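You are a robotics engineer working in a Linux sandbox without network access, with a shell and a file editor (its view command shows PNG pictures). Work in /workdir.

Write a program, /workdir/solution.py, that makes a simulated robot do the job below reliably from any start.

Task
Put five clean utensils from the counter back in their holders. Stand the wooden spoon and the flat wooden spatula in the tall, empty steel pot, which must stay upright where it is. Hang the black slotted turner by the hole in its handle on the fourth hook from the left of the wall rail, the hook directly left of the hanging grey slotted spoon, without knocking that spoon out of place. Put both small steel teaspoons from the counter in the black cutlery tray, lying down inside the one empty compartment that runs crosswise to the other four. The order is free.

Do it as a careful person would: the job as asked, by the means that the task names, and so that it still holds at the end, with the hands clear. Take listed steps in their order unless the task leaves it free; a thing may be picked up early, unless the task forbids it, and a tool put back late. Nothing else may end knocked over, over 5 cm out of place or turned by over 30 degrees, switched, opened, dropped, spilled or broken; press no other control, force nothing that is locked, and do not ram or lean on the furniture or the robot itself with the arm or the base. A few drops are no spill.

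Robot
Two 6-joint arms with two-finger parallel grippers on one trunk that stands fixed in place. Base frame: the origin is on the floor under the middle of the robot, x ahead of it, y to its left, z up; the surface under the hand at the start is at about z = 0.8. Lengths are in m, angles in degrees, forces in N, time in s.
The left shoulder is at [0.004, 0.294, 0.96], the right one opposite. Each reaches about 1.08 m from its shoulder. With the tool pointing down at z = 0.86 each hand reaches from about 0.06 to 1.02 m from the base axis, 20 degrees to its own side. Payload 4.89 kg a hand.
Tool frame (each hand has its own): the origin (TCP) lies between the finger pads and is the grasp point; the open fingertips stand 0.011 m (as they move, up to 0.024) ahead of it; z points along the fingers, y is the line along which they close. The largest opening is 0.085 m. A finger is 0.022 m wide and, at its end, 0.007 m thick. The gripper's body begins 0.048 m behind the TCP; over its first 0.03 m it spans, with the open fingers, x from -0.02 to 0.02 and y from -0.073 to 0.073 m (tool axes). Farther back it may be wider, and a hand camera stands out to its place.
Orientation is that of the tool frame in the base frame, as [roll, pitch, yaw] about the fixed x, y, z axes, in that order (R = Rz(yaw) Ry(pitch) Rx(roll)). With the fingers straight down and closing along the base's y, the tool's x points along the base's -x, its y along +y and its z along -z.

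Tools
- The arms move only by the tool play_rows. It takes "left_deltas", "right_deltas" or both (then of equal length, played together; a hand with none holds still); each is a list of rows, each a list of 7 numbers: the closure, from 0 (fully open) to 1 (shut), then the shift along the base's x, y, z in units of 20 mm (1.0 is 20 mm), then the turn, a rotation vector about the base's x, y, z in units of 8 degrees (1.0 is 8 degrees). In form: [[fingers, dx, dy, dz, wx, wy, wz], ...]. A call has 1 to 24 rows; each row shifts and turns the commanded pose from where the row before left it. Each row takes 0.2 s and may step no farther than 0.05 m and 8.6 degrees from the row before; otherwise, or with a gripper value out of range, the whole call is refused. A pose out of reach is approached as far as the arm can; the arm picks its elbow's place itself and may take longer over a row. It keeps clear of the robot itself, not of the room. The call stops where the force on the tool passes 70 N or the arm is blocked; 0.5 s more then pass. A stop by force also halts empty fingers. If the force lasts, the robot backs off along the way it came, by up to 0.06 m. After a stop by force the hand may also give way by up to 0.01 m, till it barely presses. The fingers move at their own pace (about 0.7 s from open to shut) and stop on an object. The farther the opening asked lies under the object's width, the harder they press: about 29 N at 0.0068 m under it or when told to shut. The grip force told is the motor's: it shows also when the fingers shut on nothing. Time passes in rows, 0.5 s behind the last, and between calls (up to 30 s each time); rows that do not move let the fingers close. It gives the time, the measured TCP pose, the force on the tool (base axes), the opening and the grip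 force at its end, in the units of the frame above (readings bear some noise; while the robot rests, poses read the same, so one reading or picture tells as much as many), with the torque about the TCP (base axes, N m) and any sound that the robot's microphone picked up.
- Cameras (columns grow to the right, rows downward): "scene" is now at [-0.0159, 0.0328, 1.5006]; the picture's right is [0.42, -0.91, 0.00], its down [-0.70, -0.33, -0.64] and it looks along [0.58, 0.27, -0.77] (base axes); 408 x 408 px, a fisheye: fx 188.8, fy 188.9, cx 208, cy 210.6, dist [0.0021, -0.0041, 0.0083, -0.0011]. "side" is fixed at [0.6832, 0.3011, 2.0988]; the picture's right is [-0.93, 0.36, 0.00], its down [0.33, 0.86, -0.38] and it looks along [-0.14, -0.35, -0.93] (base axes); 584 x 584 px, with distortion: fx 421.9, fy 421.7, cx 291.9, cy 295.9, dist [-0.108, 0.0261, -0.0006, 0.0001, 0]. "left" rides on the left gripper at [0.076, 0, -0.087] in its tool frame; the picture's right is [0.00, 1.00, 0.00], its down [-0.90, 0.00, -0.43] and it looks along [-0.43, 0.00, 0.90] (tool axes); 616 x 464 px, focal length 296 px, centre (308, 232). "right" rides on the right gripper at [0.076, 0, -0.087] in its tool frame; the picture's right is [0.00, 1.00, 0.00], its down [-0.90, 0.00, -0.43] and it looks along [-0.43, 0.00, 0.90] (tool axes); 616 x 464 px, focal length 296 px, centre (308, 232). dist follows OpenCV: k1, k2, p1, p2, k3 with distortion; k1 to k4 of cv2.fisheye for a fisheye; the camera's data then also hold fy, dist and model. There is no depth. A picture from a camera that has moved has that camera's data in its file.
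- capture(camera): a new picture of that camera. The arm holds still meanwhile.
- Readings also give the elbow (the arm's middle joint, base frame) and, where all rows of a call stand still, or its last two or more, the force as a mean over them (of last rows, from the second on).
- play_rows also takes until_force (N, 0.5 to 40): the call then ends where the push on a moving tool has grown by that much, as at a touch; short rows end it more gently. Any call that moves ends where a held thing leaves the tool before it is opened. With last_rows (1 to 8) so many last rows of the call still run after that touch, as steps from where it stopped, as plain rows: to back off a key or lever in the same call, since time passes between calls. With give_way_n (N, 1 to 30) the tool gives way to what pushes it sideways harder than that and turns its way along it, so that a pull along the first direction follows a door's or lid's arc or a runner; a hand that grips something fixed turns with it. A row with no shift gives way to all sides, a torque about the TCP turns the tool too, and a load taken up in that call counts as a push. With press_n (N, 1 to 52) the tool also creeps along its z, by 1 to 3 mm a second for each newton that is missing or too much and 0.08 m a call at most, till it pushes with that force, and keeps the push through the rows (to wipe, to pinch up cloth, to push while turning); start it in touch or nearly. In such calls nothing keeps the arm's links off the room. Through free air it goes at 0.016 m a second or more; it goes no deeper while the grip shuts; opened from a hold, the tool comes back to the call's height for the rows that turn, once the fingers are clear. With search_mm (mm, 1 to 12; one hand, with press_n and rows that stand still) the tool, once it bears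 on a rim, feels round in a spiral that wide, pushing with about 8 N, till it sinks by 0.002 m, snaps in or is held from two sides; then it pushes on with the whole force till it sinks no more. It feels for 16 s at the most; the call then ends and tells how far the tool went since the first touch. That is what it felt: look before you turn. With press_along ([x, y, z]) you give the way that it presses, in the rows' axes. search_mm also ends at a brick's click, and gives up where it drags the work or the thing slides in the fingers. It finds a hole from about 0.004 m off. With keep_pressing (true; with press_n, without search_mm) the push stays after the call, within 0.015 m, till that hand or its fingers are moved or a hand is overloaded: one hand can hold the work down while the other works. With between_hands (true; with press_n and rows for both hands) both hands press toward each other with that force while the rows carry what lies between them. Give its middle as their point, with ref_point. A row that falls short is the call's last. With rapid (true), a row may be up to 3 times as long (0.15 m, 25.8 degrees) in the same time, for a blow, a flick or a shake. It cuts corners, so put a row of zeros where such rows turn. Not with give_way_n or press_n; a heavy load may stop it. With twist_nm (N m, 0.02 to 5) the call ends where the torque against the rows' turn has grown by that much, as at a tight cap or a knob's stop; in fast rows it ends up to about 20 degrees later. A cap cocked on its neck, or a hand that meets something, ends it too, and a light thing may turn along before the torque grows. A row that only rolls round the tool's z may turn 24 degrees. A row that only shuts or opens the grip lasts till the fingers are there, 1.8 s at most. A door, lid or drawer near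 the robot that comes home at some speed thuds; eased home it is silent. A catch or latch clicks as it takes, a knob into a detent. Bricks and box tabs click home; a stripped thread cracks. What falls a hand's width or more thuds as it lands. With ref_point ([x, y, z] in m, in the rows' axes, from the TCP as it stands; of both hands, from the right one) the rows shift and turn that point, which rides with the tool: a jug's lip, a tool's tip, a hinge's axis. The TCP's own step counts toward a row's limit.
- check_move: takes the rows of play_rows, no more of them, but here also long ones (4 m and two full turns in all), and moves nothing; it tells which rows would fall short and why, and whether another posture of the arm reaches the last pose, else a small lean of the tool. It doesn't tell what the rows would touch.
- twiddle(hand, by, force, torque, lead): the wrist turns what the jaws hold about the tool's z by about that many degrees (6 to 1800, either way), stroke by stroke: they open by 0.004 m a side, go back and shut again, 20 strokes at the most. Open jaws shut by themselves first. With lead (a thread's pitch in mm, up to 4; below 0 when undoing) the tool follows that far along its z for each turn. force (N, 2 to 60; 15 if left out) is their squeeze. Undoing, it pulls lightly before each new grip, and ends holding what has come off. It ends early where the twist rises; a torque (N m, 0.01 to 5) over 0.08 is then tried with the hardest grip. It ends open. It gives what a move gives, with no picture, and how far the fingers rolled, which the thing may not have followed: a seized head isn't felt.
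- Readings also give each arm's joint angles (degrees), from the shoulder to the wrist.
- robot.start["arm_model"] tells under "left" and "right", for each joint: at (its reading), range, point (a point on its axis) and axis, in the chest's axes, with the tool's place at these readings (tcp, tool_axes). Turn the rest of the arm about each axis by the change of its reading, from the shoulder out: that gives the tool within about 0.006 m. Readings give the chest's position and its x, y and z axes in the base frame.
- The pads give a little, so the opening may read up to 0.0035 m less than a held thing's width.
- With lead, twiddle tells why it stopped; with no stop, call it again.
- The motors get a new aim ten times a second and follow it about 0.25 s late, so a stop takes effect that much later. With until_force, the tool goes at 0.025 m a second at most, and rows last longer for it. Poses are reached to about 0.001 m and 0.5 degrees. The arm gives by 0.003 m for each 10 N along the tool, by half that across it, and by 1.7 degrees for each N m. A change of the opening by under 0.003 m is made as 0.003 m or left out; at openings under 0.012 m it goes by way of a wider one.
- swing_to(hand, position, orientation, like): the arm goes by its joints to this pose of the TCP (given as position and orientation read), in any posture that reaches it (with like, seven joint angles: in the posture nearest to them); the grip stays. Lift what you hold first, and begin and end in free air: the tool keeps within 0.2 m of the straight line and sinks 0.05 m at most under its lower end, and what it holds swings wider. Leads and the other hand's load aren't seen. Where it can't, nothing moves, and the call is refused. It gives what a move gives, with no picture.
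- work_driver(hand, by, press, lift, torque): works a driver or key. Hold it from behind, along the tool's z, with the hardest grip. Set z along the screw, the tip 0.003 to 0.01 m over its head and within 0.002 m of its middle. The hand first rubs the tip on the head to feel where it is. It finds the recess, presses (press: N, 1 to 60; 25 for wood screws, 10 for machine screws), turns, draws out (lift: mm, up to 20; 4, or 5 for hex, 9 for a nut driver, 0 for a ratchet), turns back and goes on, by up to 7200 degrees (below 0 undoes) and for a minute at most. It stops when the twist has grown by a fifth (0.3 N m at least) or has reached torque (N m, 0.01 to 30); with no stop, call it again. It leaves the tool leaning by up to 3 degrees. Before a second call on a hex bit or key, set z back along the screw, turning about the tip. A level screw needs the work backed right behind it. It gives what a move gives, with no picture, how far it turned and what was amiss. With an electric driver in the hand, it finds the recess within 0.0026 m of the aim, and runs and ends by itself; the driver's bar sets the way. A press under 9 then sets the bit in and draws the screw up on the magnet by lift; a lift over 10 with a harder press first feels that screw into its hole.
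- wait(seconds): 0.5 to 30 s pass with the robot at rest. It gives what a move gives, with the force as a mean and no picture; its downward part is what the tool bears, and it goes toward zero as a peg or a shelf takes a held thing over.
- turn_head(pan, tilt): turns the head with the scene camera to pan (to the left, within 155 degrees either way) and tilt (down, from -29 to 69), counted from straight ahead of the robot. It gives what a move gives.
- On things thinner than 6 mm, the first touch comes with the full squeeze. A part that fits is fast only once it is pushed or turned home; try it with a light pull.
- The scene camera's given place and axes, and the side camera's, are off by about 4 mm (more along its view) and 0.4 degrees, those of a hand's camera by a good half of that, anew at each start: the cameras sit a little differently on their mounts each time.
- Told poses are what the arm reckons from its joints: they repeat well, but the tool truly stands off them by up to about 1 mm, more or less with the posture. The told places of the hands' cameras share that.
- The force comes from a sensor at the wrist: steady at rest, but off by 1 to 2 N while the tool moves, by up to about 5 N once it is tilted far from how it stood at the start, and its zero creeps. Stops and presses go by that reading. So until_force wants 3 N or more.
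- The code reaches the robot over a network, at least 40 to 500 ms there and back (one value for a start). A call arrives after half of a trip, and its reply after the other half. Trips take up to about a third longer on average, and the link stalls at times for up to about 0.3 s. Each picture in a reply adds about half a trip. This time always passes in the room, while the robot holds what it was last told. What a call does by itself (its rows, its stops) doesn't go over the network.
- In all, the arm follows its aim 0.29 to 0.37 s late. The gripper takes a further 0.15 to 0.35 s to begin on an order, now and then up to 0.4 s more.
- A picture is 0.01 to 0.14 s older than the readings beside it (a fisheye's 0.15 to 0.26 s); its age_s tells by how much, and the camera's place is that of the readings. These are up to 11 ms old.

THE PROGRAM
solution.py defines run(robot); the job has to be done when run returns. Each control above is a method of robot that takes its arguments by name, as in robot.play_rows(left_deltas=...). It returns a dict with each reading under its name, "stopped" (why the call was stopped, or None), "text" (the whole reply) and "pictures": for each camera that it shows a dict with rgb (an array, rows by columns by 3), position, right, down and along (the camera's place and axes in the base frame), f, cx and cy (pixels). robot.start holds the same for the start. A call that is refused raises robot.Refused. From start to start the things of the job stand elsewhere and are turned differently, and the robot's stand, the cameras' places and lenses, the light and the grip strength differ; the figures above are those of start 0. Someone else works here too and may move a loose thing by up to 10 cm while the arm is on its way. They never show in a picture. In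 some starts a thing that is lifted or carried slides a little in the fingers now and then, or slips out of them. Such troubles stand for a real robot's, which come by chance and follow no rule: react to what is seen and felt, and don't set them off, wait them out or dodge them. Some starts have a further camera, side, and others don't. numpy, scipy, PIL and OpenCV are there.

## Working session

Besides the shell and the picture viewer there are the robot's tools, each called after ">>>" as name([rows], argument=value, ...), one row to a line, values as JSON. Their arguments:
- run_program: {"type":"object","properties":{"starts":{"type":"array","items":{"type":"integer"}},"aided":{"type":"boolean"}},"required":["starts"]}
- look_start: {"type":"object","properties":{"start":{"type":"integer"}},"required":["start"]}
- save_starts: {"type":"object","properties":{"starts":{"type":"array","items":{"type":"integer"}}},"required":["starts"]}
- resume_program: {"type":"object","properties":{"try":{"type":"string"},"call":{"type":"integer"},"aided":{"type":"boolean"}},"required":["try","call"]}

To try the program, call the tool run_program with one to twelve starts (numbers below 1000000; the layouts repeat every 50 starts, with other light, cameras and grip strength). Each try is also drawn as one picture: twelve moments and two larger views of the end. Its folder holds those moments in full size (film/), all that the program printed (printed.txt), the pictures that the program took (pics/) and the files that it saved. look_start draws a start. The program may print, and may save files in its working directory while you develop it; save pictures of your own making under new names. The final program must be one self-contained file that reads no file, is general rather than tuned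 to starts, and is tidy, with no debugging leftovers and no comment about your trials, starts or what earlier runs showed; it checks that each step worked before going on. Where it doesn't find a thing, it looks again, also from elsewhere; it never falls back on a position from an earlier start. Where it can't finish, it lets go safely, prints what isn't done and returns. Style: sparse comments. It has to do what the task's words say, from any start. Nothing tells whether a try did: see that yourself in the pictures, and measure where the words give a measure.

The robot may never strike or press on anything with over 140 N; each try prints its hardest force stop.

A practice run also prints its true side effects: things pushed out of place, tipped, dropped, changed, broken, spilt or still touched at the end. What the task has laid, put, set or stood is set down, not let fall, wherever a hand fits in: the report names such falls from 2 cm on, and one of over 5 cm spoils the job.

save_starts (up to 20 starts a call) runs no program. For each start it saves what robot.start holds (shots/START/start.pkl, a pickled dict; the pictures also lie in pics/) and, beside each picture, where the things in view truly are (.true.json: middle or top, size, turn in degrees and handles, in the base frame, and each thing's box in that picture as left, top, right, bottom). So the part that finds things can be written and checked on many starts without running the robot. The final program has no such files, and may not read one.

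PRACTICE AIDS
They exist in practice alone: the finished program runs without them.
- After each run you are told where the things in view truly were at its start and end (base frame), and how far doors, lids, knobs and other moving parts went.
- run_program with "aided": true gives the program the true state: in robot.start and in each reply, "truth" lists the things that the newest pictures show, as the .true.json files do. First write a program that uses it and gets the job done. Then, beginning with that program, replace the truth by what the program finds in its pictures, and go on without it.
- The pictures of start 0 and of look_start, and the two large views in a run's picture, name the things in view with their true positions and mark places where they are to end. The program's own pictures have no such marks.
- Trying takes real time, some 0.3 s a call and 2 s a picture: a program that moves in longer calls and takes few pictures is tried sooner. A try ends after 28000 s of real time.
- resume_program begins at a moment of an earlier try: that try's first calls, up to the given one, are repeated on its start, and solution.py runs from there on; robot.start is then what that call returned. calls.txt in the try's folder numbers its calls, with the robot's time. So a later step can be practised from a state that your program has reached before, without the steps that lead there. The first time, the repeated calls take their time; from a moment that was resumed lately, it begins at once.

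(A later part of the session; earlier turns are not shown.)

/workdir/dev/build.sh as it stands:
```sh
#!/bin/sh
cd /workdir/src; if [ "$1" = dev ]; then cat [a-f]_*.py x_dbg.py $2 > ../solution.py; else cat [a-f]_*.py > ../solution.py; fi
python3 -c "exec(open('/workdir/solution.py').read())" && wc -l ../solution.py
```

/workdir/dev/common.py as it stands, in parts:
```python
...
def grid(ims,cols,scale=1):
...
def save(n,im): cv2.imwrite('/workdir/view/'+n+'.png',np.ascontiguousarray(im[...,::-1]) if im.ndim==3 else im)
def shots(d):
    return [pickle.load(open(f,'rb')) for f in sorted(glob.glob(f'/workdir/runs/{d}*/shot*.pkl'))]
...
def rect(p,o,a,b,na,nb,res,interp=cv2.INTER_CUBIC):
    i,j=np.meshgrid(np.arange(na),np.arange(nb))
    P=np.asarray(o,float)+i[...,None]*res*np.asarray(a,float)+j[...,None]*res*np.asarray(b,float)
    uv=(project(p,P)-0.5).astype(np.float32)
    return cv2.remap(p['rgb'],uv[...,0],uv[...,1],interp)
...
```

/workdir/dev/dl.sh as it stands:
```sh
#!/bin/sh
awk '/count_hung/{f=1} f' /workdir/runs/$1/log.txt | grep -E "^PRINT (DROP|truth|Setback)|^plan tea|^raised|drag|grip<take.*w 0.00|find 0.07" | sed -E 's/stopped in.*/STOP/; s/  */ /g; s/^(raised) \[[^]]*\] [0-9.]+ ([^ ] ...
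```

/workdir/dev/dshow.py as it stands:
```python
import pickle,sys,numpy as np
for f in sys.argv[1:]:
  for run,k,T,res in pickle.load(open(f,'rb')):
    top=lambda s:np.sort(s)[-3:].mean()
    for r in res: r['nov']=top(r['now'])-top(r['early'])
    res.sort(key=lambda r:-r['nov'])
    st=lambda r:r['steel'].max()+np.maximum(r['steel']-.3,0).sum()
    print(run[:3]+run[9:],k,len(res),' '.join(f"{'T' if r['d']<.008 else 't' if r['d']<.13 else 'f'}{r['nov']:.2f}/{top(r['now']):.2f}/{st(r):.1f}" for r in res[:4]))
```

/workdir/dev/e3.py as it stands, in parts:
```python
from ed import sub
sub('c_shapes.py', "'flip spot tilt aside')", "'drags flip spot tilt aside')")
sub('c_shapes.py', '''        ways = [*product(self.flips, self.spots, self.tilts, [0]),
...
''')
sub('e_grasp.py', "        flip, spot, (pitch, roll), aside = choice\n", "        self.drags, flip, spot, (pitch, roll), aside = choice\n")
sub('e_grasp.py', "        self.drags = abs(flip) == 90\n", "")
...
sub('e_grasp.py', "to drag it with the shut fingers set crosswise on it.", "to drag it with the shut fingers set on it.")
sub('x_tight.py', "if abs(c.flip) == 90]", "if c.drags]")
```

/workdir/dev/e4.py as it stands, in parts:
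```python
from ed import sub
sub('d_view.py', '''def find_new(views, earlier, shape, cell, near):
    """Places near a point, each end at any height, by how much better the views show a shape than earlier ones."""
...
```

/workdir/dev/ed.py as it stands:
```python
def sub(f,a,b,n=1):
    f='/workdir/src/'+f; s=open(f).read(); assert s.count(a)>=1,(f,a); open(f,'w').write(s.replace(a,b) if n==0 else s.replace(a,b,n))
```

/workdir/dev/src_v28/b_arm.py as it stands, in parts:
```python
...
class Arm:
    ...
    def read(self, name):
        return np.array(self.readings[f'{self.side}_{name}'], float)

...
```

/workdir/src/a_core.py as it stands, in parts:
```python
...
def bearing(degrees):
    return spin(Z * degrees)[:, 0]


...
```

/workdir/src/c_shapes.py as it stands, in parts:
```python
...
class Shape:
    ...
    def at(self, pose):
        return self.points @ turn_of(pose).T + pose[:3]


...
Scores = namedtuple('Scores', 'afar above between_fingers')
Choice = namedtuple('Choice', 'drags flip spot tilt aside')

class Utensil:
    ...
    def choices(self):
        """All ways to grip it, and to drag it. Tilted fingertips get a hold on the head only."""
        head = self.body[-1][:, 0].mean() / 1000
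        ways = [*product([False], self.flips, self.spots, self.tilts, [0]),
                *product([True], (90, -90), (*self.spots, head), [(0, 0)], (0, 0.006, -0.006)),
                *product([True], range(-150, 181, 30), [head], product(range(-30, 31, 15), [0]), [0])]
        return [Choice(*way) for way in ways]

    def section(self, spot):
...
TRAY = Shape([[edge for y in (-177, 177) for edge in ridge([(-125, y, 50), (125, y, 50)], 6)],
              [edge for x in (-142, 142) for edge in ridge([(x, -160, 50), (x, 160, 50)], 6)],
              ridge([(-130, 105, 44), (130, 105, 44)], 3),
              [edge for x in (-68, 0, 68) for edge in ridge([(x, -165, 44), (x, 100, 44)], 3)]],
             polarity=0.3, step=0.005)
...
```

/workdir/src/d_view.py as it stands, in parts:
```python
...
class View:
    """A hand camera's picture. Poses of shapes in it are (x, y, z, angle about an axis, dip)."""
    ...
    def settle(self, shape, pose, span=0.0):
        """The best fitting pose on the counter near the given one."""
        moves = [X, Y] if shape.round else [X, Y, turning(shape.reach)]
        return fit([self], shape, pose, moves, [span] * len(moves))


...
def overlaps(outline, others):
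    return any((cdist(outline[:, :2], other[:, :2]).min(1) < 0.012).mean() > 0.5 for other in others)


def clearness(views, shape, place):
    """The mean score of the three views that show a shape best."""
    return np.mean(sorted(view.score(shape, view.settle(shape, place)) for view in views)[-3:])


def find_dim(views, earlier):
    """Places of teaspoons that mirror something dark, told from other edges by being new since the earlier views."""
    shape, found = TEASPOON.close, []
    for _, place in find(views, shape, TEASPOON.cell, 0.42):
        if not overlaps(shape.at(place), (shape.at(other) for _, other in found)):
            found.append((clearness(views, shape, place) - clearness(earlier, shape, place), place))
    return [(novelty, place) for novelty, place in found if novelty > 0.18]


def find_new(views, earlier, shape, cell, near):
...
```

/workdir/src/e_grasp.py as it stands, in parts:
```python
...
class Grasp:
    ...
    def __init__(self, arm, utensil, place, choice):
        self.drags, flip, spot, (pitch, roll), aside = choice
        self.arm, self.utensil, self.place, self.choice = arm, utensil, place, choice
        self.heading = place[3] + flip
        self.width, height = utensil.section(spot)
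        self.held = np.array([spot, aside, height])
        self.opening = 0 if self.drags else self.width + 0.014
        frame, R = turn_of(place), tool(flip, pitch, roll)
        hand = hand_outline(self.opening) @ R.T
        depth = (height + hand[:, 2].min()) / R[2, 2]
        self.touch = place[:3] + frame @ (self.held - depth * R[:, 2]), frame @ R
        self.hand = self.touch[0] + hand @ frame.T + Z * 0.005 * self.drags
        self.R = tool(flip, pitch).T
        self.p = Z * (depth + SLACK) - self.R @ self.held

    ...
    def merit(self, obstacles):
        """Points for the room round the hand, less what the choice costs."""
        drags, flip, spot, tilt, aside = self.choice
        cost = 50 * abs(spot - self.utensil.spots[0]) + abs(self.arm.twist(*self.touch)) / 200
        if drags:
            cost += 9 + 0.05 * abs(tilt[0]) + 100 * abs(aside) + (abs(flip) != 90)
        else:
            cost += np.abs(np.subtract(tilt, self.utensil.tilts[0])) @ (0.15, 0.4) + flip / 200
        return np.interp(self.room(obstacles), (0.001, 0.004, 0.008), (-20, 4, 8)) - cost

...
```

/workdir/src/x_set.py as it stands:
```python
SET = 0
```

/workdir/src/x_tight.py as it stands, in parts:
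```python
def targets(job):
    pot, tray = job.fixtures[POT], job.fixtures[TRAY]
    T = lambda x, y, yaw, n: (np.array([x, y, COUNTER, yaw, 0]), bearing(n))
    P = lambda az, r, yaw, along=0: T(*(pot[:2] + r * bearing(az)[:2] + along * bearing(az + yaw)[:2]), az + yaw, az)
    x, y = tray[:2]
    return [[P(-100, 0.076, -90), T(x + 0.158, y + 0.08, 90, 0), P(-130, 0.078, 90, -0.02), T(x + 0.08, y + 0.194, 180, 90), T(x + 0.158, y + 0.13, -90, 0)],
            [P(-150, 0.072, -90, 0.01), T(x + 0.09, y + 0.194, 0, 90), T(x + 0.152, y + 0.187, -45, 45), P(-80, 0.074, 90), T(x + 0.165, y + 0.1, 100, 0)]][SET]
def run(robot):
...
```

```bash
cd /workdir/dev; for i in $(seq 57); do [ -f dold.pkl ] && break; sleep 10; done; cat dold.txt; python3 dshow.py dold.pkl
```

```text
65
02126 1 6 T0.50/0.72/3.2 f0.04/0.32/0.3 f0.02/0.35/0.2 T0.02/0.80/2.9
02126 2 5 T0.44/0.74/3.5 f0.14/0.39/0.3 f0.05/0.47/0.4 T0.01/0.78/3.4
02126 3 6 T0.49/0.76/3.4 T0.42/0.54/1.2 f0.12/0.24/0.2 f0.06/0.35/0.2
02126 4 3 T0.70/0.79/4.0 T0.44/0.56/1.6 f0.17/0.37/0.3
02126 5 5 T0.70/0.81/4.5 T0.40/0.53/1.3 f0.06/0.28/0.3 f0.05/0.35/0.4
02126 6 5 T0.42/0.55/1.5 T0.37/0.59/2.3 f0.14/0.26/0.3 f0.12/0.37/0.3
02126 7 4 T0.40/0.53/1.5 f0.06/0.33/0.3 f0.02/0.38/0.2 f-0.08/0.29/0.3
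02126 8 4 T0.36/0.48/1.2 f0.16/0.39/0.5 f0.08/0.33/0.2 f0.04/0.32/0.3
02126 9 4 T0.46/0.57/1.7 f0.10/0.34/0.3 f-0.00/0.31/0.2 f-0.02/0.27/0.2
02126 10 3 T0.41/0.53/1.4 f0.09/0.35/0.4 f-0.02/0.28/0.3
02126 11 5 T0.41/0.54/1.3 f0.13/0.40/0.3 f0.12/0.23/0.2 f0.05/0.37/0.3
02126 12 6 T0.41/0.53/1.5 f0.09/0.35/0.3 f0.09/0.38/0.1 f0.04/0.16/0.2
02126 13 5 T0.38/0.50/1.3 f0.13/0.38/0.5 f0.10/0.31/0.1 f0.04/0.29/0.2
02126 14 4 T0.43/0.56/1.7 f0.14/0.34/0.3 f0.01/0.33/0.3 f-0.00/0.30/0.3
02126 15 4 T0.38/0.50/1.3 f0.06/0.34/0.4 f-0.02/0.30/0.3 f-0.06/0.31/0.2
02126 16 4 T0.41/0.53/1.3 f0.15/0.25/0.2 f0.02/0.28/0.2 f-0.02/0.25/0.2
02130 1 2 T0.53/0.69/2.8 T0.01/0.85/3.0
02130 2 2 T0.60/0.72/3.2 T0.54/0.70/3.6
02130 3 3 T0.64/0.77/2.9 T0.58/0.70/3.6 f0.06/0.42/1.2
02130 4 1 T0.67/0.77/3.7
02130 5 1 t-0.02/0.36/0.4
02130 6 0 
02130 7 1 f0.06/0.29/0.3
02130 8 1 f0.07/0.31/0.3
02130 9 1 f0.03/0.38/0.1
02130 10 1 T0.28/0.72/2.8
02130 11 1 f0.12/0.36/0.1
02026 1 5 T0.01/0.81/3.0 f0.01/0.31/0.1 t-0.00/0.46/0.3 f-0.01/0.28/0.3
02026 2 7 T0.48/0.69/2.0 f0.15/0.38/0.3 f0.04/0.48/0.9 f0.03/0.48/0.4
02026 3 7 T0.50/0.70/1.8 f0.14/0.25/0.2 f0.04/0.36/0.3 t0.03/0.50/0.3
02026 4 5 T0.47/0.68/2.1 f0.11/0.38/0.3 f0.04/0.37/0.3 T0.03/0.83/3.7
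02026 5 8 T0.44/0.67/1.4 f0.10/0.25/0.1 f0.05/0.47/1.0 f0.04/0.31/0.1
02026 6 5 T0.48/0.70/2.0 f0.12/0.24/0.3 t0.03/0.50/0.6 T0.02/0.82/3.3
02026 7 6 T0.45/0.68/2.0 f0.14/0.38/0.3 f0.04/0.29/0.1 T0.03/0.83/4.0
02026 8 11 T0.50/0.70/1.9 f0.15/0.26/0.2 f0.15/0.40/0.5 f0.11/0.30/0.3
02030 1 2 t-0.00/0.46/0.5 T-0.01/0.83/3.5
02030 2 3 f0.08/0.49/1.4 T0.00/0.84/4.1 f-0.00/0.46/0.3
02030 3 3 f0.02/0.41/1.0 T-0.00/0.83/3.6 f-0.01/0.46/0.3
02030 4 1 f0.01/0.47/0.4
02030 5 3 f0.07/0.33/0.4 f0.03/0.42/0.7 f-0.01/0.46/0.3
02030 6 2 f0.02/0.47/0.5 f0.01/0.14/0.0
02030 7 2 f0.09/0.49/1.3 f0.03/0.49/0.4
02030 8 2 f0.04/0.43/0.6 f0.01/0.46/0.2
01922 1 4 f0.43/0.66/1.9 f0.20/0.51/0.2 f0.17/0.33/0.1 f-0.02/0.60/1.1
01922 2 3 f0.43/0.65/2.5 f0.14/0.31/0.1 f0.00/0.63/1.8
01922 3 1 f0.45/0.66/2.3
01922 4 4 f0.44/0.66/2.2 f0.24/0.41/0.1 f0.19/0.51/0.4 f0.09/0.48/0.7
01922 5 3 f0.47/0.66/2.6 f0.14/0.30/0.0 f0.09/0.40/0.5
01922 6 1 f0.44/0.65/2.3
01922 7 3 f0.45/0.66/2.4 f0.16/0.32/0.1 f0.09/0.40/0.1
01929 1 2 f0.64/0.75/3.5 f0.03/0.82/3.9
01929 2 1 f0.64/0.74/3.4
01929 3 3 f0.64/0.74/3.2 f0.06/0.35/0.3 f0.05/0.42/0.9
01929 4 2 f0.65/0.77/3.5 f0.01/0.39/0.2
01929 5 2 f0.62/0.72/3.0 f0.09/0.36/0.2
01929 6 1 f0.61/0.73/3.2
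01929 7 2 f0.64/0.74/3.3 f0.04/0.29/0.2
03244 1 5 t0.29/0.44/0.3 T-0.01/0.80/3.5 T-0.03/0.82/3.0 f-0.04/0.25/0.1
03244 2 2 T0.54/0.71/3.2 T0.00/0.85/3.8
03244 3 2 T0.53/0.70/3.3 T-0.02/0.83/4.1
03244 4 3 T0.52/0.66/2.7 f0.10/0.18/0.2 T-0.01/0.83/3.1
03244 5 3 T0.57/0.76/3.5 f0.01/0.31/0.5 T-0.03/0.81/3.9
03244 6 2 T0.58/0.70/2.9 T-0.05/0.79/2.7
03244 7 4 T0.51/0.74/3.3 f0.14/0.44/0.1 f0.12/0.44/0.0 T-0.04/0.80/3.4
03244 8 2 T0.65/0.79/3.4 T-0.06/0.78/3.7
```

```bash
cd /workdir/dev; cat > e5.py <<'E'
from ed import sub
sub('d_view.py', '''        if not overlaps(shape.at(place), (shape.at(other) for _, other in found)):
            found.append((clearness(views, shape, place) - clearness(earlier, shape, place), place))
''', '''        if not overlaps(shape.at(place), (shape.at(other) for _, other in found)):
            now = clearness(views, shape, place)
            if now > 0.45:
                found.append((now - clearness(earlier, shape, place), place))
''')
sub('x_tight.py', "100, 0)]][SET]", "100, 0)]][int(x < 0.415)]")
E
python3 e5.py; ./build.sh dev x_tight.py
```

```text
1227 ../solution.py
```

>>> run_program(starts=[144,140], aided=true)

```text
start 144: the program ran to its end; ended at 951 s after 382 calls; force stops 0; side effects: none; picture: runs/036_start144/film.png
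truly, at the start (base frame, m): wooden spoon middle [0.37, 0.12, 0.808], turned -90.0 degrees; oil pot top [0.616, 0.244, 0.804], turned -130.0 degrees; wooden spatula middle [0.29, 0.12, 0.806], turned -90.0 degrees; turner middle [0.59, -0.01, 0.81], turned 180.0 degrees; fourth utensil rail hook top [0.937, -0.057, 1.405], turned -90.0 degrees; teaspoon middle [0.55, 0.08, 0.807], turned 180.0 degrees; cutlery tray top [0.44, -0.092, 0.804], turned 0.0 degrees; teaspoon middle [0.68, -0.18, 0.807], turned -90.0 degrees; slotted spoon middle [0.938, -0.15, 1.247], turned 173.0 degrees
truly, at the end (base frame, m): wooden spoon middle [0.37, 0.12, 0.808], turned -90.0 degrees; oil pot top [0.618, 0.247, 0.804], turned -129.0 degrees; wooden spatula middle [0.29, 0.12, 0.806], turned -90.0 degrees; turner middle [0.939, -0.057, 1.246], turned 0.0 degrees; fourth utensil rail hook top [0.937, -0.057, 1.405], turned -90.0 degrees; teaspoon middle [0.658, -0.078, 0.807], turned -63.0 degrees; cutlery tray top [0.44, -0.092, 0.804], turned 0.0 degrees; teaspoon middle [0.52, -0.033, 0.807], turned -177.0 degrees; slotted spoon middle [0.938, -0.15, 1.247], turned 173.0 degrees; right burner knob middle [0.561, 0.557, 0.858], turned to -0.0 degrees (shut 0.0, open 170.0); middle burner knob middle [0.567, 0.72, 0.858], turned to -0.0 degrees (shut 0.0, open 170.0); fried drumstick middle [0.615, 0.788, 0.936], turned -90.0 degrees; pan support middle [0.682, 0.511, 0.912], turned -94.0 degrees; sponge middle [0.538, -0.445, 0.816]; fried thigh middle [0.666, 0.739, 0.938], turned -90.0 degrees; mesh colander middle [0.659, 0.798, 0.945], turned -90.0 degrees
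truly, parts that move: right burner knob turns from 0 (shut) to 170 (open) degrees: -0 at the start, -0 to -0 on the way, -0 at the end; middle burner knob turns from 0 (shut) to 170 (open) degrees: -0 at the start, -0 to -0 on the way, -0 at the end; kitchen scale tare button slides from 0 (shut) to 2 (open) mm: -0 at the start, -0 to -0 on the way, -0 at the end; top right unit drawer slides from 0 (shut) to 595 (open) mm: 0 at the start, 0 to 0 on the way, 0 at the end; socket switch turns from -7 (shut) to 7 (open) degrees: -7 at the start, -7 to -7 on the way, -7 at the end; second socket switch turns from -7 (shut) to 7 (open) degrees: 7 at the start, 7 to 7 on the way, 7 at the end
RESULT 0
Setback: room had to be made first at the teaspoon
RESULT 1
RESULT 0
RESULT 0
RESULT 0
Setback: room had to be made first at the teaspoon
RESULT 1

start 140: the program ran to its end; ended at 1510 s after 518 calls; force stops 0; side effects: none; picture: runs/036_start140/film.png
truly, at the start (base frame, m): wooden spoon middle [0.32, 0.17, 0.808], turned -90.0 degrees; oil pot top [0.454, 0.323, 0.804], turned -45.0 degrees; wooden spatula middle [0.24, 0.17, 0.806], turned -90.0 degrees; turner middle [0.54, 0.04, 0.81], turned -180.0 degrees; fourth utensil rail hook top [0.887, -0.007, 1.405], turned -90.0 degrees; teaspoon middle [0.584, 0.115, 0.807], turned 0.0 degrees; cutlery tray top [0.39, -0.042, 0.804], turned 0.0 degrees; teaspoon middle [0.601, -0.13, 0.807], turned -76.0 degrees; slotted spoon middle [0.888, -0.1, 1.247], turned 173.0 degrees
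truly, at the end (base frame, m): wooden spoon middle [0.317, 0.17, 0.808], turned -90.0 degrees; oil pot top [0.449, 0.329, 0.804], turned -45.0 degrees; wooden spatula middle [0.24, 0.17, 0.806], turned -90.0 degrees; turner middle [0.89, -0.007, 1.246], turned 6.0 degrees; fourth utensil rail hook top [0.887, -0.007, 1.405], turned -90.0 degrees; teaspoon middle [0.574, -0.073, 0.807], turned 88.0 degrees; cutlery tray top [0.389, -0.049, 0.804], turned 0.0 degrees; teaspoon middle [0.582, -0.137, 0.807], turned -56.0 degrees; slotted spoon middle [0.888, -0.1, 1.247], turned 173.0 degrees; right burner knob middle [0.511, 0.607, 0.858], turned to -0.0 degrees (shut 0.0, open 170.0); pan support middle [0.632, 0.561, 0.912], turned -94.0 degrees; middle burner knob middle [0.517, 0.77, 0.858], turned to -0.0 degrees (shut 0.0, open 170.0); fried thigh middle [0.615, 0.789, 0.938], turned -90.0 degrees; fried drumstick middle [0.565, 0.838, 0.936], turned -90.0 degrees; sponge middle [0.488, -0.395, 0.816]; steel pot for used oil middle [0.449, 0.329, 0.858], turned -45.0 degrees
truly, parts that move: right burner knob turns from 0 (shut) to 170 (open) degrees: -0 at the start, -0 to -0 on the way, -0 at the end; middle burner knob turns from 0 (shut) to 170 (open) degrees: -0 at the start, -0 to -0 on the way, -0 at the end; kitchen scale tare button slides from 0 (shut) to 2 (open) mm: -0 at the start, -0 to -0 on the way, -0 at the end; second socket switch turns from -7 (shut) to 7 (open) degrees: 7 at the start, 7 to 7 on the way, 7 at the end; socket switch turns from -7 (shut) to 7 (open) degrees: -7 at the start, -7 to -7 on the way, -7 at the end; top right unit drawer slides from 0 (shut) to 595 (open) mm: 0 at the start, 0 to 0 on the way, 0 at the end
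RESULT 0
Setback: the teaspoon slipped out
Setback: room had to be made first at the teaspoon
Setback: the teaspoon slipped out
RESULT 3
RESULT 0
Setback: a finger came down on something at the teaspoon
Setback: a finger came down on something at the teaspoon
RESULT 2
RESULT 0
Setback: room had to be made first at the teaspoon
RESULT 1
```

```bash
cd /workdir; for r in 036_start144 036_start140; do echo $r; grep -E "^PRINT|^plan tea|drag<take|^dim" runs/$r/log.txt | sed -E 's/stopped in.*/STOP/; s/  */ /g; s/0.04807802942056398/head/; s/^plan teaspoon \[[^]]*\]/  plan/' | grep -v "shift\|move<put\|grip<put" | cut -c1-120; done; grep -B4 "a finger came" runs/036_start140/log.txt | cut -c1-150
```

```text
036_start144
PRINT at [ 0.5509 0.0804 0.8 180.7092]
  plan left False 0 -0.01 (0, 0) 0 room 8.0 7.9
  plan left False 0 -0.01 (0, 0) 0 room 8.0 7.9
PRINT RESULT 0
PRINT PUT [ 0.6015 0.167 0.8 -190. ] True 90 head (-30, 0) 0 0.008
dim 0.62@(0.603,0.164,172) 0.28@(0.290,0.200,91)
PRINT at [ 0.6028 0.164 0.8 171.5914]
  plan left True -90 head (30, 0) 0 room 8.0 -5.8
  plan left True -90 head (15, 0) 0 room 7.6 -5.5
278 l drag<take [0.5329 0.1211 0.826 ] err [ 1.6 1.4 -5.2] F [2.7 4.5 8.2] w 0.0 j7 -73.2 
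PRINT Setback: room had to be made first at the teaspoon
dim 0.59@(0.599,0.156,164)
PRINT at [ 0.5975 0.1554 0.8 162.9496]
  plan left False 0 -0.019 (45, 0) 0 room 8.0 0.8
  plan left False 0 -0.019 (45, 0) 0 room 8.0 0.8
PRINT RESULT 1
PRINT put failed the left arm did not get through: it fell short
dim 0.58@(0.599,0.156,165)
PRINT at [ 0.6803 -0.183 0.8 270.3837]
  plan right False 0 -0.01 (0, 0) 0 room 8.0 7.6
  plan right False 0 -0.01 (0, 0) 0 room 8.0 7.6
PRINT RESULT 0
PRINT PUT [ 0.5492 0.1949 0.8 -40. ] True -90 -0.01 (0, 0) 0 0.00035264961224874613
dim 0.48@(0.550,0.191,320) 0.26@(0.288,0.203,93)
PRINT at [ 0.5514 0.193 0.8 320.5558]
  plan left False 0 -0.019 (45, 0) 0 room 6.0 -1.9
  plan left False 0 -0.019 (45, 0) 0 room 8.0 0.1
PRINT RESULT 0
PRINT PUT [ 0.5191 -0.0358 0.8 180. ] True -90 -0.01 (0, 0) -0.006 0.0046083341547292845
dim 0.45@(0.616,0.169,153)
PRINT at [ 0.6161 0.1692 0.8 153.763 ]
  plan left False 0 -0.019 (45, -6) 0 room 7.3 -2.3
  plan left False 0 -0.019 (45, -6) 0 room 6.0 -3.7
PRINT RESULT 0
PRINT PUT [ 0.5971 -0.0998 0.8 -90. ] True -90 -0.01 (0, 0) 0.006 0.00501091854905059
dim 0.46@(0.611,-0.100,280) 0.24@(0.289,0.204,93)
PRINT at [ 0.6107 -0.0983 0.8 280.1419]
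  plan right True -90 -0.019 (0, 0) 0 room 8.0 -1.5
  plan right True -90 -0.019 (0, 0) 0 room 8.0 -1.5
847 r drag<take [ 0.6518 -0.0573 0.8316] err [-0.8 -0.4 -0.9] F [-4.8 -0.8 8.3] w 0.0 j7 10.0 
PRINT Setback: room had to be made first at the teaspoon
dim 0.66@(0.659,-0.080,297)
PRINT at [ 0.6586 -0.0794 0.8 296.7979]
  plan right False 0 -0.01 (0, 0) 0 room 8.0 7.5
  plan right False 0 -0.01 (0, 0) 0 room 8.0 7.5
PRINT RESULT 1
036_start140
PRINT at [ 0.5877 0.1135 0.8 359.6157]
  plan left False 180 -0.01 (0, 0) 0 room 8.0 7.0
  plan left False 180 -0.01 (0, 0) 0 room 8.0 7.0
PRINT RESULT 0
PRINT PUT [ 0.3876 0.2946 0.8 -240. ] True 90 head (-15, 0) 0 0.006495240031292456
dim 0.46@(0.327,0.266,142)
PRINT at [ 0.326 0.2654 0.8 142.5007]
  plan left False 0 -0.019 (30, -6) 0 room 4.0 -3.4
  plan left False 0 -0.019 (30, -6) 0 room 5.8 -1.6
PRINT Setback: the teaspoon slipped out
dim 0.39@(0.329,0.259,145)
PRINT at [ 0.3298 0.2592 0.8 144.7407]
  plan left False 0 -0.019 (30, -12) 0 room 6.0 -3.8
  plan left True 90 -0.019 (0, 0) 0 room 6.5 -3.3
412 l drag<take [0.3529 0.2004 0.8241] err [-1.3 1.1 -9.3] F [-4.5 4.4 11.3] w 0.0 j7 70.9 
PRINT Setback: room had to be made first at the teaspoon
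dim 0.40@(0.330,0.253,143)
PRINT at [ 0.3303 0.2532 0.8 142.8841]
  plan left False 0 -0.019 (30, -6) 0 room 6.0 -1.4
  plan left False 0 -0.019 (45, -6) 0 room 8.0 -1.7
PRINT Setback: the teaspoon slipped out
dim 0.50@(0.330,0.253,146)
PRINT at [ 0.3303 0.2535 0.8 145.8365]
  plan left False 0 -0.019 (45, -6) 0 room 8.0 -1.7
  plan left False 0 -0.019 (30, -6) 0 room 5.9 -1.6
PRINT RESULT 3
PRINT PUT [0.478 0.0144 0.8 0. ] True -90 -0.01 (0, 0) 0.006 0.006462563853831187
dim 0.34@(0.481,0.034,25)
PRINT at [ 0.4807 0.0339 0.8 25.8451]
  plan left False 180 0.0 (15, 6) 0 room 8.0 1.7
  plan left False 0 0.0 (0, -12) 0 room 7.7 1.8
PRINT RESULT 0
PRINT PUT [ 0.54 0.0074 0.8 -45. ] True -90 -0.01 (0, 0) 0 0.008
dim 0.46@(0.542,0.012,343)
PRINT at [ 0.5415 0.0119 0.8 342.4818]
  plan left False 180 0.0 (15, 6) 0 room 8.0 1.9
  plan left False 180 0.0 (0, 6) 0 room 7.3 3.5
PRINT Setback: a finger came down on something at the teaspoon
dim 0.45@(0.542,0.011,342)
PRINT at [ 0.5421 0.0114 0.8 341.849 ]
  plan left False 180 0.0 (15, 6) 0 room 8.0 1.9
  plan left False 180 0.0 (15, 0) 0 room 5.8 2.1
PRINT Setback: a finger came down on something at the teaspoon
dim 0.48@(0.541,0.011,342)
PRINT at [ 0.5425 0.012 0.8 342.2784]
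  plan left False 180 0.0 (15, 6) 0 room 8.0 1.9
  plan left False 180 0.0 (15, 6) 0 room 8.0 1.9
PRINT RESULT 2
PRINT PUT [ 0.4678 0.249 0.8 10. ] True -90 head (-30, 0) 0 0.008
dim 0.61@(0.470,0.221,57)
PRINT at [ 0.4701 0.2213 0.8 56.5904]
  plan left False 0 -0.019 (15, 0) 0 room 8.0 4.8
  plan left False 0 -0.019 (15, 0) 0 room 8.0 4.8
PRINT RESULT 0
PRINT PUT [ 0.553 -0.0796 0.8 100. ] True 90 -0.019 (0, 0) -0.006 0.006516925408184841
dim 0.34@(0.582,-0.140,304) 0.40@(0.562,-0.079,110)
PRINT at [ 0.5665 -0.0837 0.8 108.3612]
  plan right True 90 0.0 (0, 0) -0.006 room 8.0 -2.1
  plan right True 90 0.0 (0, 0) -0.006 room 5.5 -4.7
1388 r drag<take [ 0.6123 -0.0579 0.828 ] err [-0.9 0.6 -7.8] F [-0.2 -0.1 1.2] w 0.0 j7 1.0 
PRINT Setback: room had to be made first at the teaspoon
dim 0.28@(0.582,-0.137,302) 0.25@(0.572,-0.075,115)
PRINT at [ 0.5699 -0.0726 0.8 115.5064]
  plan right False 0 0.0 (0, 12) 0 room 5.7 -0.0
  plan right False 0 0.0 (0, 12) 0 room 5.7 -0.0
PRINT RESULT 1
shot 84 take left
   score confirm<take 0.42 [  0.5451   0.0105   0.8    342.1725   0.    ]
913 l feel<take [0.5455 0.0119 0.8343] err [-0.1 -0.2  0.8] F [-0.9 -0.8 -0.4] w 0.0185 j7 7.7  
915 l feel<take [0.5453 0.012  0.83  ] err [-0.3 -0.1  9.5] F [-0.7 -0.5  0.8] w 0.0185 j7 7.7 stopped in row 4 (left hand): the force on the tool cha
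PRINT Setback: a finger came down on something at the teaspoon
--
shot 94 take left
   score confirm<take 0.48 [  0.5452   0.0106   0.8    342.8211   0.    ]
1003 l feel<take [0.55   0.01   0.8352] err [0.7 0.6 1.3] F [-0.5 -1.2 -0.4] w 0.0188 j7 9.6  
1004 l feel<take [0.5499 0.0102 0.83  ] err [0.6 0.8 9.1] F [-0.3 -0.1  0.4] w 0.0188 j7 9.5 stopped in row 5 (left hand): the force on the tool chang
PRINT Setback: a finger came down on something at the teaspoon
```

```bash
cd /workdir/dev; cat > e6.py <<'E'
from ed import sub
sub('c_shapes.py', '''        """All ways to grip it, and to drag it. Tilted fingertips get a hold on the head only."""
        head = self.body[-1][:, 0].mean() / 1000
        ways = [*product([False], self.flips, self.spots, self.tilts, [0]),
                *product([True], (90, -90), (*self.spots, head), [(0, 0)], (0, 0.006, -0.006)),
                *product([True], range(-150, 181, 30), [head], product(range(-30, 31, 15), [0]), [0])]
        return [Choice(*way) for way in ways]
''', '''        """All ways to grip it, and to drag it. Tilted fingertips get a hold only past the middle of the head."""
        head = self.body[-1][:, 0].mean() / 1000
        grips = product([False], self.flips, self.spots, self.tilts, [0])
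        upright = product([True], (90, -90), (*self.spots, head), [(0, 0)], (0, 0.006, -0.006))
        on_head = [(True, flip, head, (pitch, 0), 0.004 * np.sign(pitch))
                   for flip, pitch in product(range(-150, 181, 30), range(-30, 31, 15))]
        return [Choice(*way) for way in (*grips, *upright, *on_head)]
''')
sub('c_shapes.py', "tilt aside')", "tilt ahead')")
sub('e_grasp.py', "(pitch, roll), aside = choice", "(pitch, roll), ahead = choice")
sub('e_grasp.py', "np.array([spot, aside, height])", "np.array([spot, 0, height]) + ahead * bearing(flip)")
sub('e_grasp.py', "tilt, aside = self.choice", "tilt, ahead = self.choice")
sub('e_grasp.py', "cost += 9 + 0.05 * abs(tilt[0]) + 100 * abs(aside) + (abs(flip) != 90)", "cost += 12 - 200 * min(self.width, 0.03) + 0.05 * abs(tilt[0]) + 100 * abs(ahead) + (abs(flip) != 90)")
E
python3 e6.py; ./build.sh dev x_tight.py; timeout 550 python3 plan_sim.py | cut -c1-150
```

```text
1228 ../solution.py
[ 7.43000e-01 -4.40000e-02  8.00000e-01  2.94617e+02  0.00000e+00] Choice(drags=False, flip=0, spot=-0.01, tilt=(0, 0), ahead=0) 0.6 2
[ 0.747  0.236  0.8   29.183  0.   ] Choice(drags=False, flip=0, spot=-0.01, tilt=(0, 0), ahead=0) 0.8 2
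[7.03000e-01 2.21000e-01 8.00000e-01 2.22887e+02 0.00000e+00] Choice(drags=False, flip=0, spot=-0.01, tilt=(0, 0), ahead=0) 0.5 2
[7.32000e-01 2.05000e-01 8.00000e-01 3.03201e+02 0.00000e+00] Choice(drags=False, flip=0, spot=-0.01, tilt=(0, 0), ahead=0) 1.2 3
Counter({'G': 110, 'D G': 35, 'G!': 4, 'D D G': 1}) 115.00234365463257
```

>>> run_program(starts=[145,147], aided=true)

```text
start 145: the program ran to its end; ended at 1596 s after 555 calls; force stops 0; side effects: none; picture: runs/037_start145/film.png
truly, at the start (base frame, m): wooden spoon middle [0.318, 0.209, 0.808], turned 94.0 degrees; oil pot top [0.557, 0.248, 0.804], turned 104.0 degrees; wooden spatula middle [0.24, 0.17, 0.806], turned -90.0 degrees; turner middle [0.54, 0.04, 0.81], turned 180.0 degrees; fourth utensil rail hook top [0.887, -0.007, 1.405], turned -90.0 degrees; teaspoon middle [0.466, 0.137, 0.807], turned 1.0 degrees; cutlery tray top [0.39, -0.042, 0.804], turned 0.0 degrees; teaspoon middle [0.608, -0.249, 0.807], turned 58.0 degrees; slotted spoon middle [0.888, -0.1, 1.247], turned 173.0 degrees
truly, at the end (base frame, m): wooden spoon middle [0.318, 0.209, 0.808], turned 94.0 degrees; oil pot top [0.557, 0.248, 0.804], turned 104.0 degrees; wooden spatula middle [0.24, 0.17, 0.806], turned -90.0 degrees; turner middle [0.89, -0.007, 1.246], turned -8.0 degrees; fourth utensil rail hook top [0.887, -0.007, 1.405], turned -90.0 degrees; teaspoon middle [0.57, -0.079, 0.807], turned 92.0 degrees; cutlery tray top [0.383, -0.044, 0.804], turned 1.0 degrees; teaspoon middle [0.608, -0.249, 0.807], turned 58.0 degrees; slotted spoon middle [0.888, -0.1, 1.247], turned 173.0 degrees; right burner knob middle [0.511, 0.607, 0.858], turned to -0.0 degrees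 (shut 0.0, open 170.0); pan support middle [0.632, 0.561, 0.912], turned -94.0 degrees; middle burner knob middle [0.517, 0.77, 0.858], turned to -0.0 degrees (shut 0.0, open 170.0); fried thigh middle [0.616, 0.789, 0.938], turned -90.0 degrees; fried drumstick middle [0.565, 0.838, 0.936], turned -90.0 degrees; sponge middle [0.488, -0.395, 0.816]; mesh colander middle [0.609, 0.848, 0.945], turned -90.0 degrees
truly, parts that move: right burner knob turns from 0 (shut) to 170 (open) degrees: -0 at the start, -0 to -0 on the way, -0 at the end; middle burner knob turns from 0 (shut) to 170 (open) degrees: -0 at the start, -0 to -0 on the way, -0 at the end; kitchen scale tare button slides from 0 (shut) to 2 (open) mm: -0 at the start, -0 to -0 on the way, -0 at the end; second socket switch turns from -7 (shut) to 7 (open) degrees: 7 at the start, 7 to 7 on the way, 7 at the end; socket switch turns from -7 (shut) to 7 (open) degrees: -7 at the start, -7 to -7 on the way, -7 at the end; top right unit drawer slides from 0 (shut) to 595 (open) mm: 0 at the start, 0 to 0 on the way, 0 at the end; second right unit drawer slides from 0 (shut) to 595 (open) mm: 0 at the start, 0 to 0 on the way, 0 at the end
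Setback: the grip failed at the teaspoon
RESULT 1
Setback: room had to be made first at the teaspoon
RESULT 1
Setback: room had to be made first at the teaspoon
RESULT 1
Setback: a finger came down on something at the teaspoon
Setback: a finger came down on something at the teaspoon
RESULT 2
Setback: room had to be made first at the teaspoon
RESULT 1
Setback: the teaspoon slipped out
RESULT 1

start 147: the program ran to its end; ended at 1239 s after 453 calls; force stops 0; side effects: none; picture: runs/037_start147/film.png
truly, at the start (base frame, m): wooden spoon middle [0.32, 0.12, 0.808], turned -90.0 degrees; oil pot top [0.459, 0.248, 0.804], turned -112.0 degrees; wooden spatula middle [0.24, 0.12, 0.806], turned -90.0 degrees; turner middle [0.54, -0.01, 0.81], turned -180.0 degrees; fourth utensil rail hook top [0.887, -0.057, 1.405], turned -90.0 degrees; teaspoon middle [0.621, 0.227, 0.807], turned -113.0 degrees; cutlery tray top [0.39, -0.092, 0.804], turned 0.0 degrees; teaspoon middle [0.585, -0.133, 0.807], turned 102.0 degrees; slotted spoon middle [0.888, -0.15, 1.247], turned 173.0 degrees; soup spoon middle [0.505, -0.293, 0.813], turned -96.0 degrees; soup spoon middle [0.479, -0.233, 0.813], turned 84.0 degrees; spoon middle [0.436, -0.293, 0.813], turned -96.0 degrees; cutlery tray middle [0.39, -0.23, 0.825], turned 0.0 degrees; spoon middle [0.412, -0.233, 0.813], turned 84.0 degrees; fork middle [0.369, -0.263, 0.815], turned 89.0 degrees; sponge middle [0.488, -0.445, 0.816]
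truly, at the end (base frame, m): wooden spoon middle [0.35, 0.127, 0.808], turned -78.0 degrees; oil pot top [0.454, 0.253, 0.804], turned -113.0 degrees; wooden spatula middle [0.24, 0.12, 0.806], turned -90.0 degrees; turner middle [0.889, -0.057, 1.246], turned -3.0 degrees; fourth utensil rail hook top [0.887, -0.057, 1.405], turned -90.0 degrees; teaspoon middle [0.565, -0.129, 0.807], turned 96.0 degrees; cutlery tray top [0.388, -0.092, 0.804], turned 0.0 degrees; teaspoon middle [0.542, -0.176, 0.807], turned 93.0 degrees; slotted spoon middle [0.888, -0.15, 1.247], turned 173.0 degrees; right burner knob middle [0.511, 0.557, 0.858], turned to -0.0 degrees (shut 0.0, open 170.0); middle burner knob middle [0.517, 0.72, 0.858], turned to -0.0 degrees (shut 0.0, open 170.0); pan support middle [0.632, 0.511, 0.912], turned -94.0 degrees; fried thigh middle [0.615, 0.739, 0.938], turned -90.0 degrees; fried drumstick middle [0.565, 0.788, 0.936], turned -90.0 degrees; sponge middle [0.488, -0.445, 0.816]; mesh colander middle [0.609, 0.798, 0.945], turned -90.0 degrees
truly, parts that move: right burner knob turns from 0 (shut) to 170 (open) degrees: -0 at the start, -0 to -0 on the way, -0 at the end; middle burner knob turns from 0 (shut) to 170 (open) degrees: -0 at the start, -0 to -0 on the way, -0 at the end; socket switch turns from -7 (shut) to 7 (open) degrees: -7 at the start, -7 to -7 on the way, -7 at the end; kitchen scale tare button slides from 0 (shut) to 2 (open) mm: -0 at the start, -0 to -0 on the way, -0 at the end; second socket switch turns from -7 (shut) to 7 (open) degrees: 7 at the start, 7 to 7 on the way, 7 at the end; top right unit drawer slides from 0 (shut) to 595 (open) mm: 0 at the start, 0 to 0 on the way, 0 at the end
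RESULT 0
Setback: room had to be made first at the teaspoon
Setback: room had to be made first at the teaspoon
RESULT 2
Setback: room had to be made first at the teaspoon
RESULT 1
Setback: a finger came down on something at the teaspoon
RESULT 1
RESULT 0
RESULT 0
```

```bash
cd /workdir; for r in 037_start145 037_start147; do echo $r; grep -E "^PRINT|^plan tea|drag<take" runs/$r/log.txt | awk '/^plan/{p=$0; next} p{print p; p=""} {print}' | sed -E 's/stopped in.*/STOP/; s/  */ /g; s/0.04807802942056398/head/; s/^plan teaspoon/  plan/' | grep -v "shift\|move<put\|grip<put" | cut -c1-120; grep -B4 "a finger came" runs/$r/log.txt | grep -v "^PRINT\|^--" | cut -c1-100; done
```

```text
037_start145
PRINT at [ 0.4656 0.1372 0.8 361.3786]
  plan [ 0.4648 0.1383 0.8 360.0593 0. ] left False 0 -0.01 (0, 0) 0 room 8.0 7.2
PRINT Setback: the grip failed at the teaspoon
PRINT at [ 0.4126 0.1724 0.8 359.9875]
  plan [ 0.4132 0.1717 0.8 360.375 0. ] left False 180 -0.01 (0, 0) 0 room 8.0 7.0
PRINT RESULT 1
PRINT PUT [ 0.4901 0.219 0.8 -240. ] True 90 head (-30, 0) -0.004 0.008
PRINT at [ 0.4862 0.2158 0.8 122.1532]
  plan [ 0.486 0.216 0.8 122.54 0. ] left True 90 head (-30, 0) -0.004 room 8.0 -3.3
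426 l drag<take [0.4148 0.2271 0.8306] err [ 0.3 -0.3 0. ] F [1.5 1.7 5.7] w 0.0 j7 52.9 
PRINT Setback: room had to be made first at the teaspoon
PRINT at [ 0.4445 0.1896 0.8 123.015 ]
  plan [ 0.4433 0.1883 0.8 123.647 0. ] left False 0 -0.01 (0, -6) 0 room 8.0 5.4
PRINT RESULT 1
PRINT PUT [0.4771 0.0131 0.8 0. ] True -120 head (0, 0) 0.0 0.008
PRINT at [ 0.4768 0.0182 0.8 361.0607]
  plan [ 0.4756 0.0157 0.8 361.2149 0. ] left True 90 head (0, 0) 0.006 room 8.0 -2.0
659 l drag<take [0.536 0.0708 0.8301] err [ 0.3 -0.6 -2.2] F [-1.2 -3.4 6.7] w 0.0 j7 -66.2 
PRINT Setback: room had to be made first at the teaspoon
PRINT at [0.4874 0.0667 0.8 4.2332]
  plan [0.4874 0.0667 0.8 2.4384 0. ] left False 0 -0.01 (0, 0) 0 room 8.0 7.2
PRINT RESULT 1
PRINT PUT [ 0.5391 0.0061 0.8 -45. ] True -90 head (0, 0) 0 0.008
PRINT at [ 0.5397 0.0066 0.8 312.908 ]
  plan [ 0.538 0.0072 0.8 314.3922 0. ] left False 0 -0.01 (0, -12) 0 room 6.2 0.6
PRINT Setback: a finger came down on something at the teaspoon
PRINT at [ 0.5396 0.0081 0.8 314.7794]
  plan [ 0.5398 0.0052 0.8 313.6924 0. ] left False 180 -0.01 (0, 12) 0 room 4.7 -1.1
PRINT Setback: a finger came down on something at the teaspoon
PRINT at [ 0.541 0.0063 0.8 313.6624]
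  plan [ 0.538 0.0072 0.8 314.5272 0. ] left False 0 -0.019 (0, -12) 0 room 6.5 0.4
PRINT RESULT 2
PRINT PUT [ 0.5703 0.1735 0.8 10. ] True 90 head (30, 0) 0.004 0.0076665903507267775
PRINT at [ 0.5712 0.1715 0.8 11.7934]
  plan [ 0.5717 0.1704 0.8 10.0208 0. ] left True 90 head (30, 0) 0.004 room 8.0 -3.3
1234 l drag<take [0.6408 0.1295 0.829 ] err [-0.8 0.5 -1.7] F [-0.6 3. 4.3] w 0.0 j7 -52.2 
PRINT Setback: room had to be made first at the teaspoon
PRINT at [0.5906 0.1296 0.8 8.9933]
  plan [0.5911 0.1306 0.8 8.5156 0. ] left False 0 -0.01 (0, 12) 0 room 8.0 2.4
PRINT RESULT 1
PRINT PUT [ 0.5521 -0.0809 0.8 100. ] True 90 -0.01 (0, 0) -0.006 0.008
PRINT at [ 0.557 -0.0773 0.8 103.2351]
  plan [ 0.5546 -0.0801 0.8 102.6893 0. ] right False 0 -0.019 (15, 12) 0 room 5.1 -2.9
PRINT Setback: the teaspoon slipped out
PRINT at [ 0.5722 -0.078 0.8 93.0649]
  plan [ 0.5702 -0.0778 0.8 92.4405 0. ] right False 0 -0.01 (0, 6) 0 room 7.9 5.0
PRINT RESULT 1
898 l feel<take [0.5349 0.0164 0.8879] err [ 1.  -0.7  1.1] F [-0.3 -0.1  0.1] w 0.0192 j7 157.6  
shot 84 take left
   score confirm<take 0.42 [  0.5379   0.007    0.8    314.2906   0.    ]
901 l feel<take [0.535  0.0165 0.8638] err [ 1.2 -0.5 29. ] F [-0.1  0.6  0.8] w 0.0192 j7 157.5 sto
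986 l feel<take [0.5365 0.0153 0.8862] err [ 0.7  0.1 -0.6] F [-0.6 -0.5  0.6] w 0.0192 j7 -23.1  
shot 94 take left
   score confirm<take 0.57 [  0.5399   0.0053   0.8    316.2678   0.    ]
988 l feel<take [0.5365 0.0156 0.8639] err [ 1.1  0.5 29.1] F [0.  0.2 0.5] w 0.0192 j7 -22.2 stoppe
037_start147
PRINT at [ 0.6176 0.2247 0.8 247.6297]
  plan [ 0.6211 0.2287 0.8 247.3971 0. ] left False 0 -0.01 (0, 0) 0 room 8.0 7.6
PRINT RESULT 0
PRINT PUT [ 0.3912 0.2224 0.8 -240. ] True 90 head (-30, 0) -0.004 0.008
PRINT at [ 0.347 0.2074 0.8 165.6819]
  plan [ 0.3481 0.2096 0.8 166.2998 0. ] left True -90 head (0, 0) 0 room 8.0 -1.6
297 l drag<take [0.3031 0.1703 0.8314] err [ 0.4 -0.4 -1. ] F [-0.4 2.4 5.6] w 0.0 j7 -80.5 
PRINT Setback: room had to be made first at the teaspoon
PRINT at [ 0.3511 0.1616 0.8 166.8738]
  plan [ 0.3498 0.1629 0.8 166.2579 0. ] left True 90 head (0, 0) 0 room 8.0 -1.6
384 l drag<take [0.3174 0.1276 0.8311] err [ 0.2 0.8 -0.6] F [-1.8 3.4 8.7] w 0.0 j7 105.0 
PRINT Setback: room had to be made first at the teaspoon
PRINT at [ 0.3636 0.1145 0.8 169.4252]
  plan [ 0.3661 0.117 0.8 168.5611 0. ] left False 0 -0.019 (0, 0) 0 room 6.3 5.7
PRINT RESULT 2
PRINT PUT [ 0.4784 -0.0372 0.8 0. ] True -120 head (0, 0) 0.0 0.008
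PRINT at [ 0.4769 -0.0323 0.8 356.1649]
  plan [ 0.479 -0.0316 0.8 357.5713 0. ] right True -90 head (0, 0) -0.006 room 8.0 -2.0
610 r drag<take [0.5638 0.0062 0.8289] err [-0.6 -1.2 -0.9] F [-3.3 -2.3 7.9] w 0.0 j7 -59.2 
PRINT Setback: room had to be made first at the teaspoon
PRINT at [0.5139 0.0019 0.8 0.39 ]
  plan [ 0.5147 0.0044 0.8 -0.5408 0. ] left False 0 -0.01 (0, 0) 0 room 8.0 7.3
PRINT RESULT 1
PRINT PUT [ 0.5404 -0.0442 0.8 -45. ] True -90 -0.01 (0, 0) 0 0.008
PRINT at [ 0.5442 -0.0452 0.8 306.4377]
  plan [ 0.5435 -0.0448 0.8 308.4695 0. ] right False 0 -0.01 (0, -12) 0 room 8.0 2.7
PRINT Setback: a finger came down on something at the teaspoon
PRINT at [ 0.5417 -0.0456 0.8 308.278 ]
  plan [ 0.543 -0.0454 0.8 308.4354 0. ] right False 0 -0.019 (0, -12) 0 room 8.0 2.3
PRINT RESULT 1
PRINT PUT [ 0.4714 0.1769 0.8 10. ] True 120 head (30, 0) 0.004 0.007996391172311188
PRINT at [ 0.4723 0.1546 0.8 47.5879]
  plan [ 0.4738 0.1582 0.8 45.4056 0. ] left False 0 -0.019 (15, 0) 0 room 6.4 3.2
PRINT RESULT 0
PRINT PUT [ 0.5534 -0.1312 0.8 100. ] True 90 -0.019 (0, 0) 0.006 0.0019391488941208125
PRINT at [ 0.5537 -0.1276 0.8 113.7151]
  plan [ 0.5554 -0.1315 0.8 111.1429 0. ] right False 0 -0.019 (15, 6) 0 room 6.6 1.1
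PRINT RESULT 0
841 r feel<take [ 0.5403 -0.0339  0.8872] err [-0.1  0.6  0.4] F [-0.2  0.2 -1. ] w 0.0192 j7 -100.8
shot 82 take right
   score confirm<take 0.48 [  0.5427  -0.0454   0.8    309.2142   0.    ]
844 r feel<take [ 0.5397 -0.0347  0.8569] err [ 0.2  0.4 22.1] F [ 0.   0.2 -1.5] w 0.0192 j7 -101.3
```

```bash
cd /workdir/dev; cat > corner.py <<'E'
from common import *
exec(''.join(open(f).read() for f in sorted(glob.glob('/workdir/src/[a-f]_*.py'))))
S=shots('035_start44'); ims=[]
for i in (8,12,15,19):
    p=dict(S[i]); R=Rotation.from_euler('xyz',p['read']['right_orientation'],degrees=True).as_matrix(); v=View(p,R@p['off'],.085)
    t=v.settle(TRAY,np.array([0.4381,-0.2306,.8,0.1,0]),0.004); p['position']=v.origin
    o=t[:3]+(0.1,0.135,0.05); im=rect(p,o,(0,1,0),(1,0,0),400,400,0.00015); im=(255*(im/255.)**0.6).astype(np.uint8)
    pts=TRAY.at(t); pts=pts[pts[:,2]>.848]
    arc=np.array([t[:3]+(0.128,0.163,0.05)+r*bearing(a) for a in range(0,91,10) for r in (0.011,0.017)])
    for P,c in ((pts,(255,0,0)),(arc,(0,255,0))):
        for q in P: cv2.circle(im,(int((q[1]-o[1])/.00015),int((q[0]-o[0])/.00015)),2,c,-1)
    ims.append(im)
save('a',grid(ims,4))
E
python3 corner.py
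```

```text
(no output)
```

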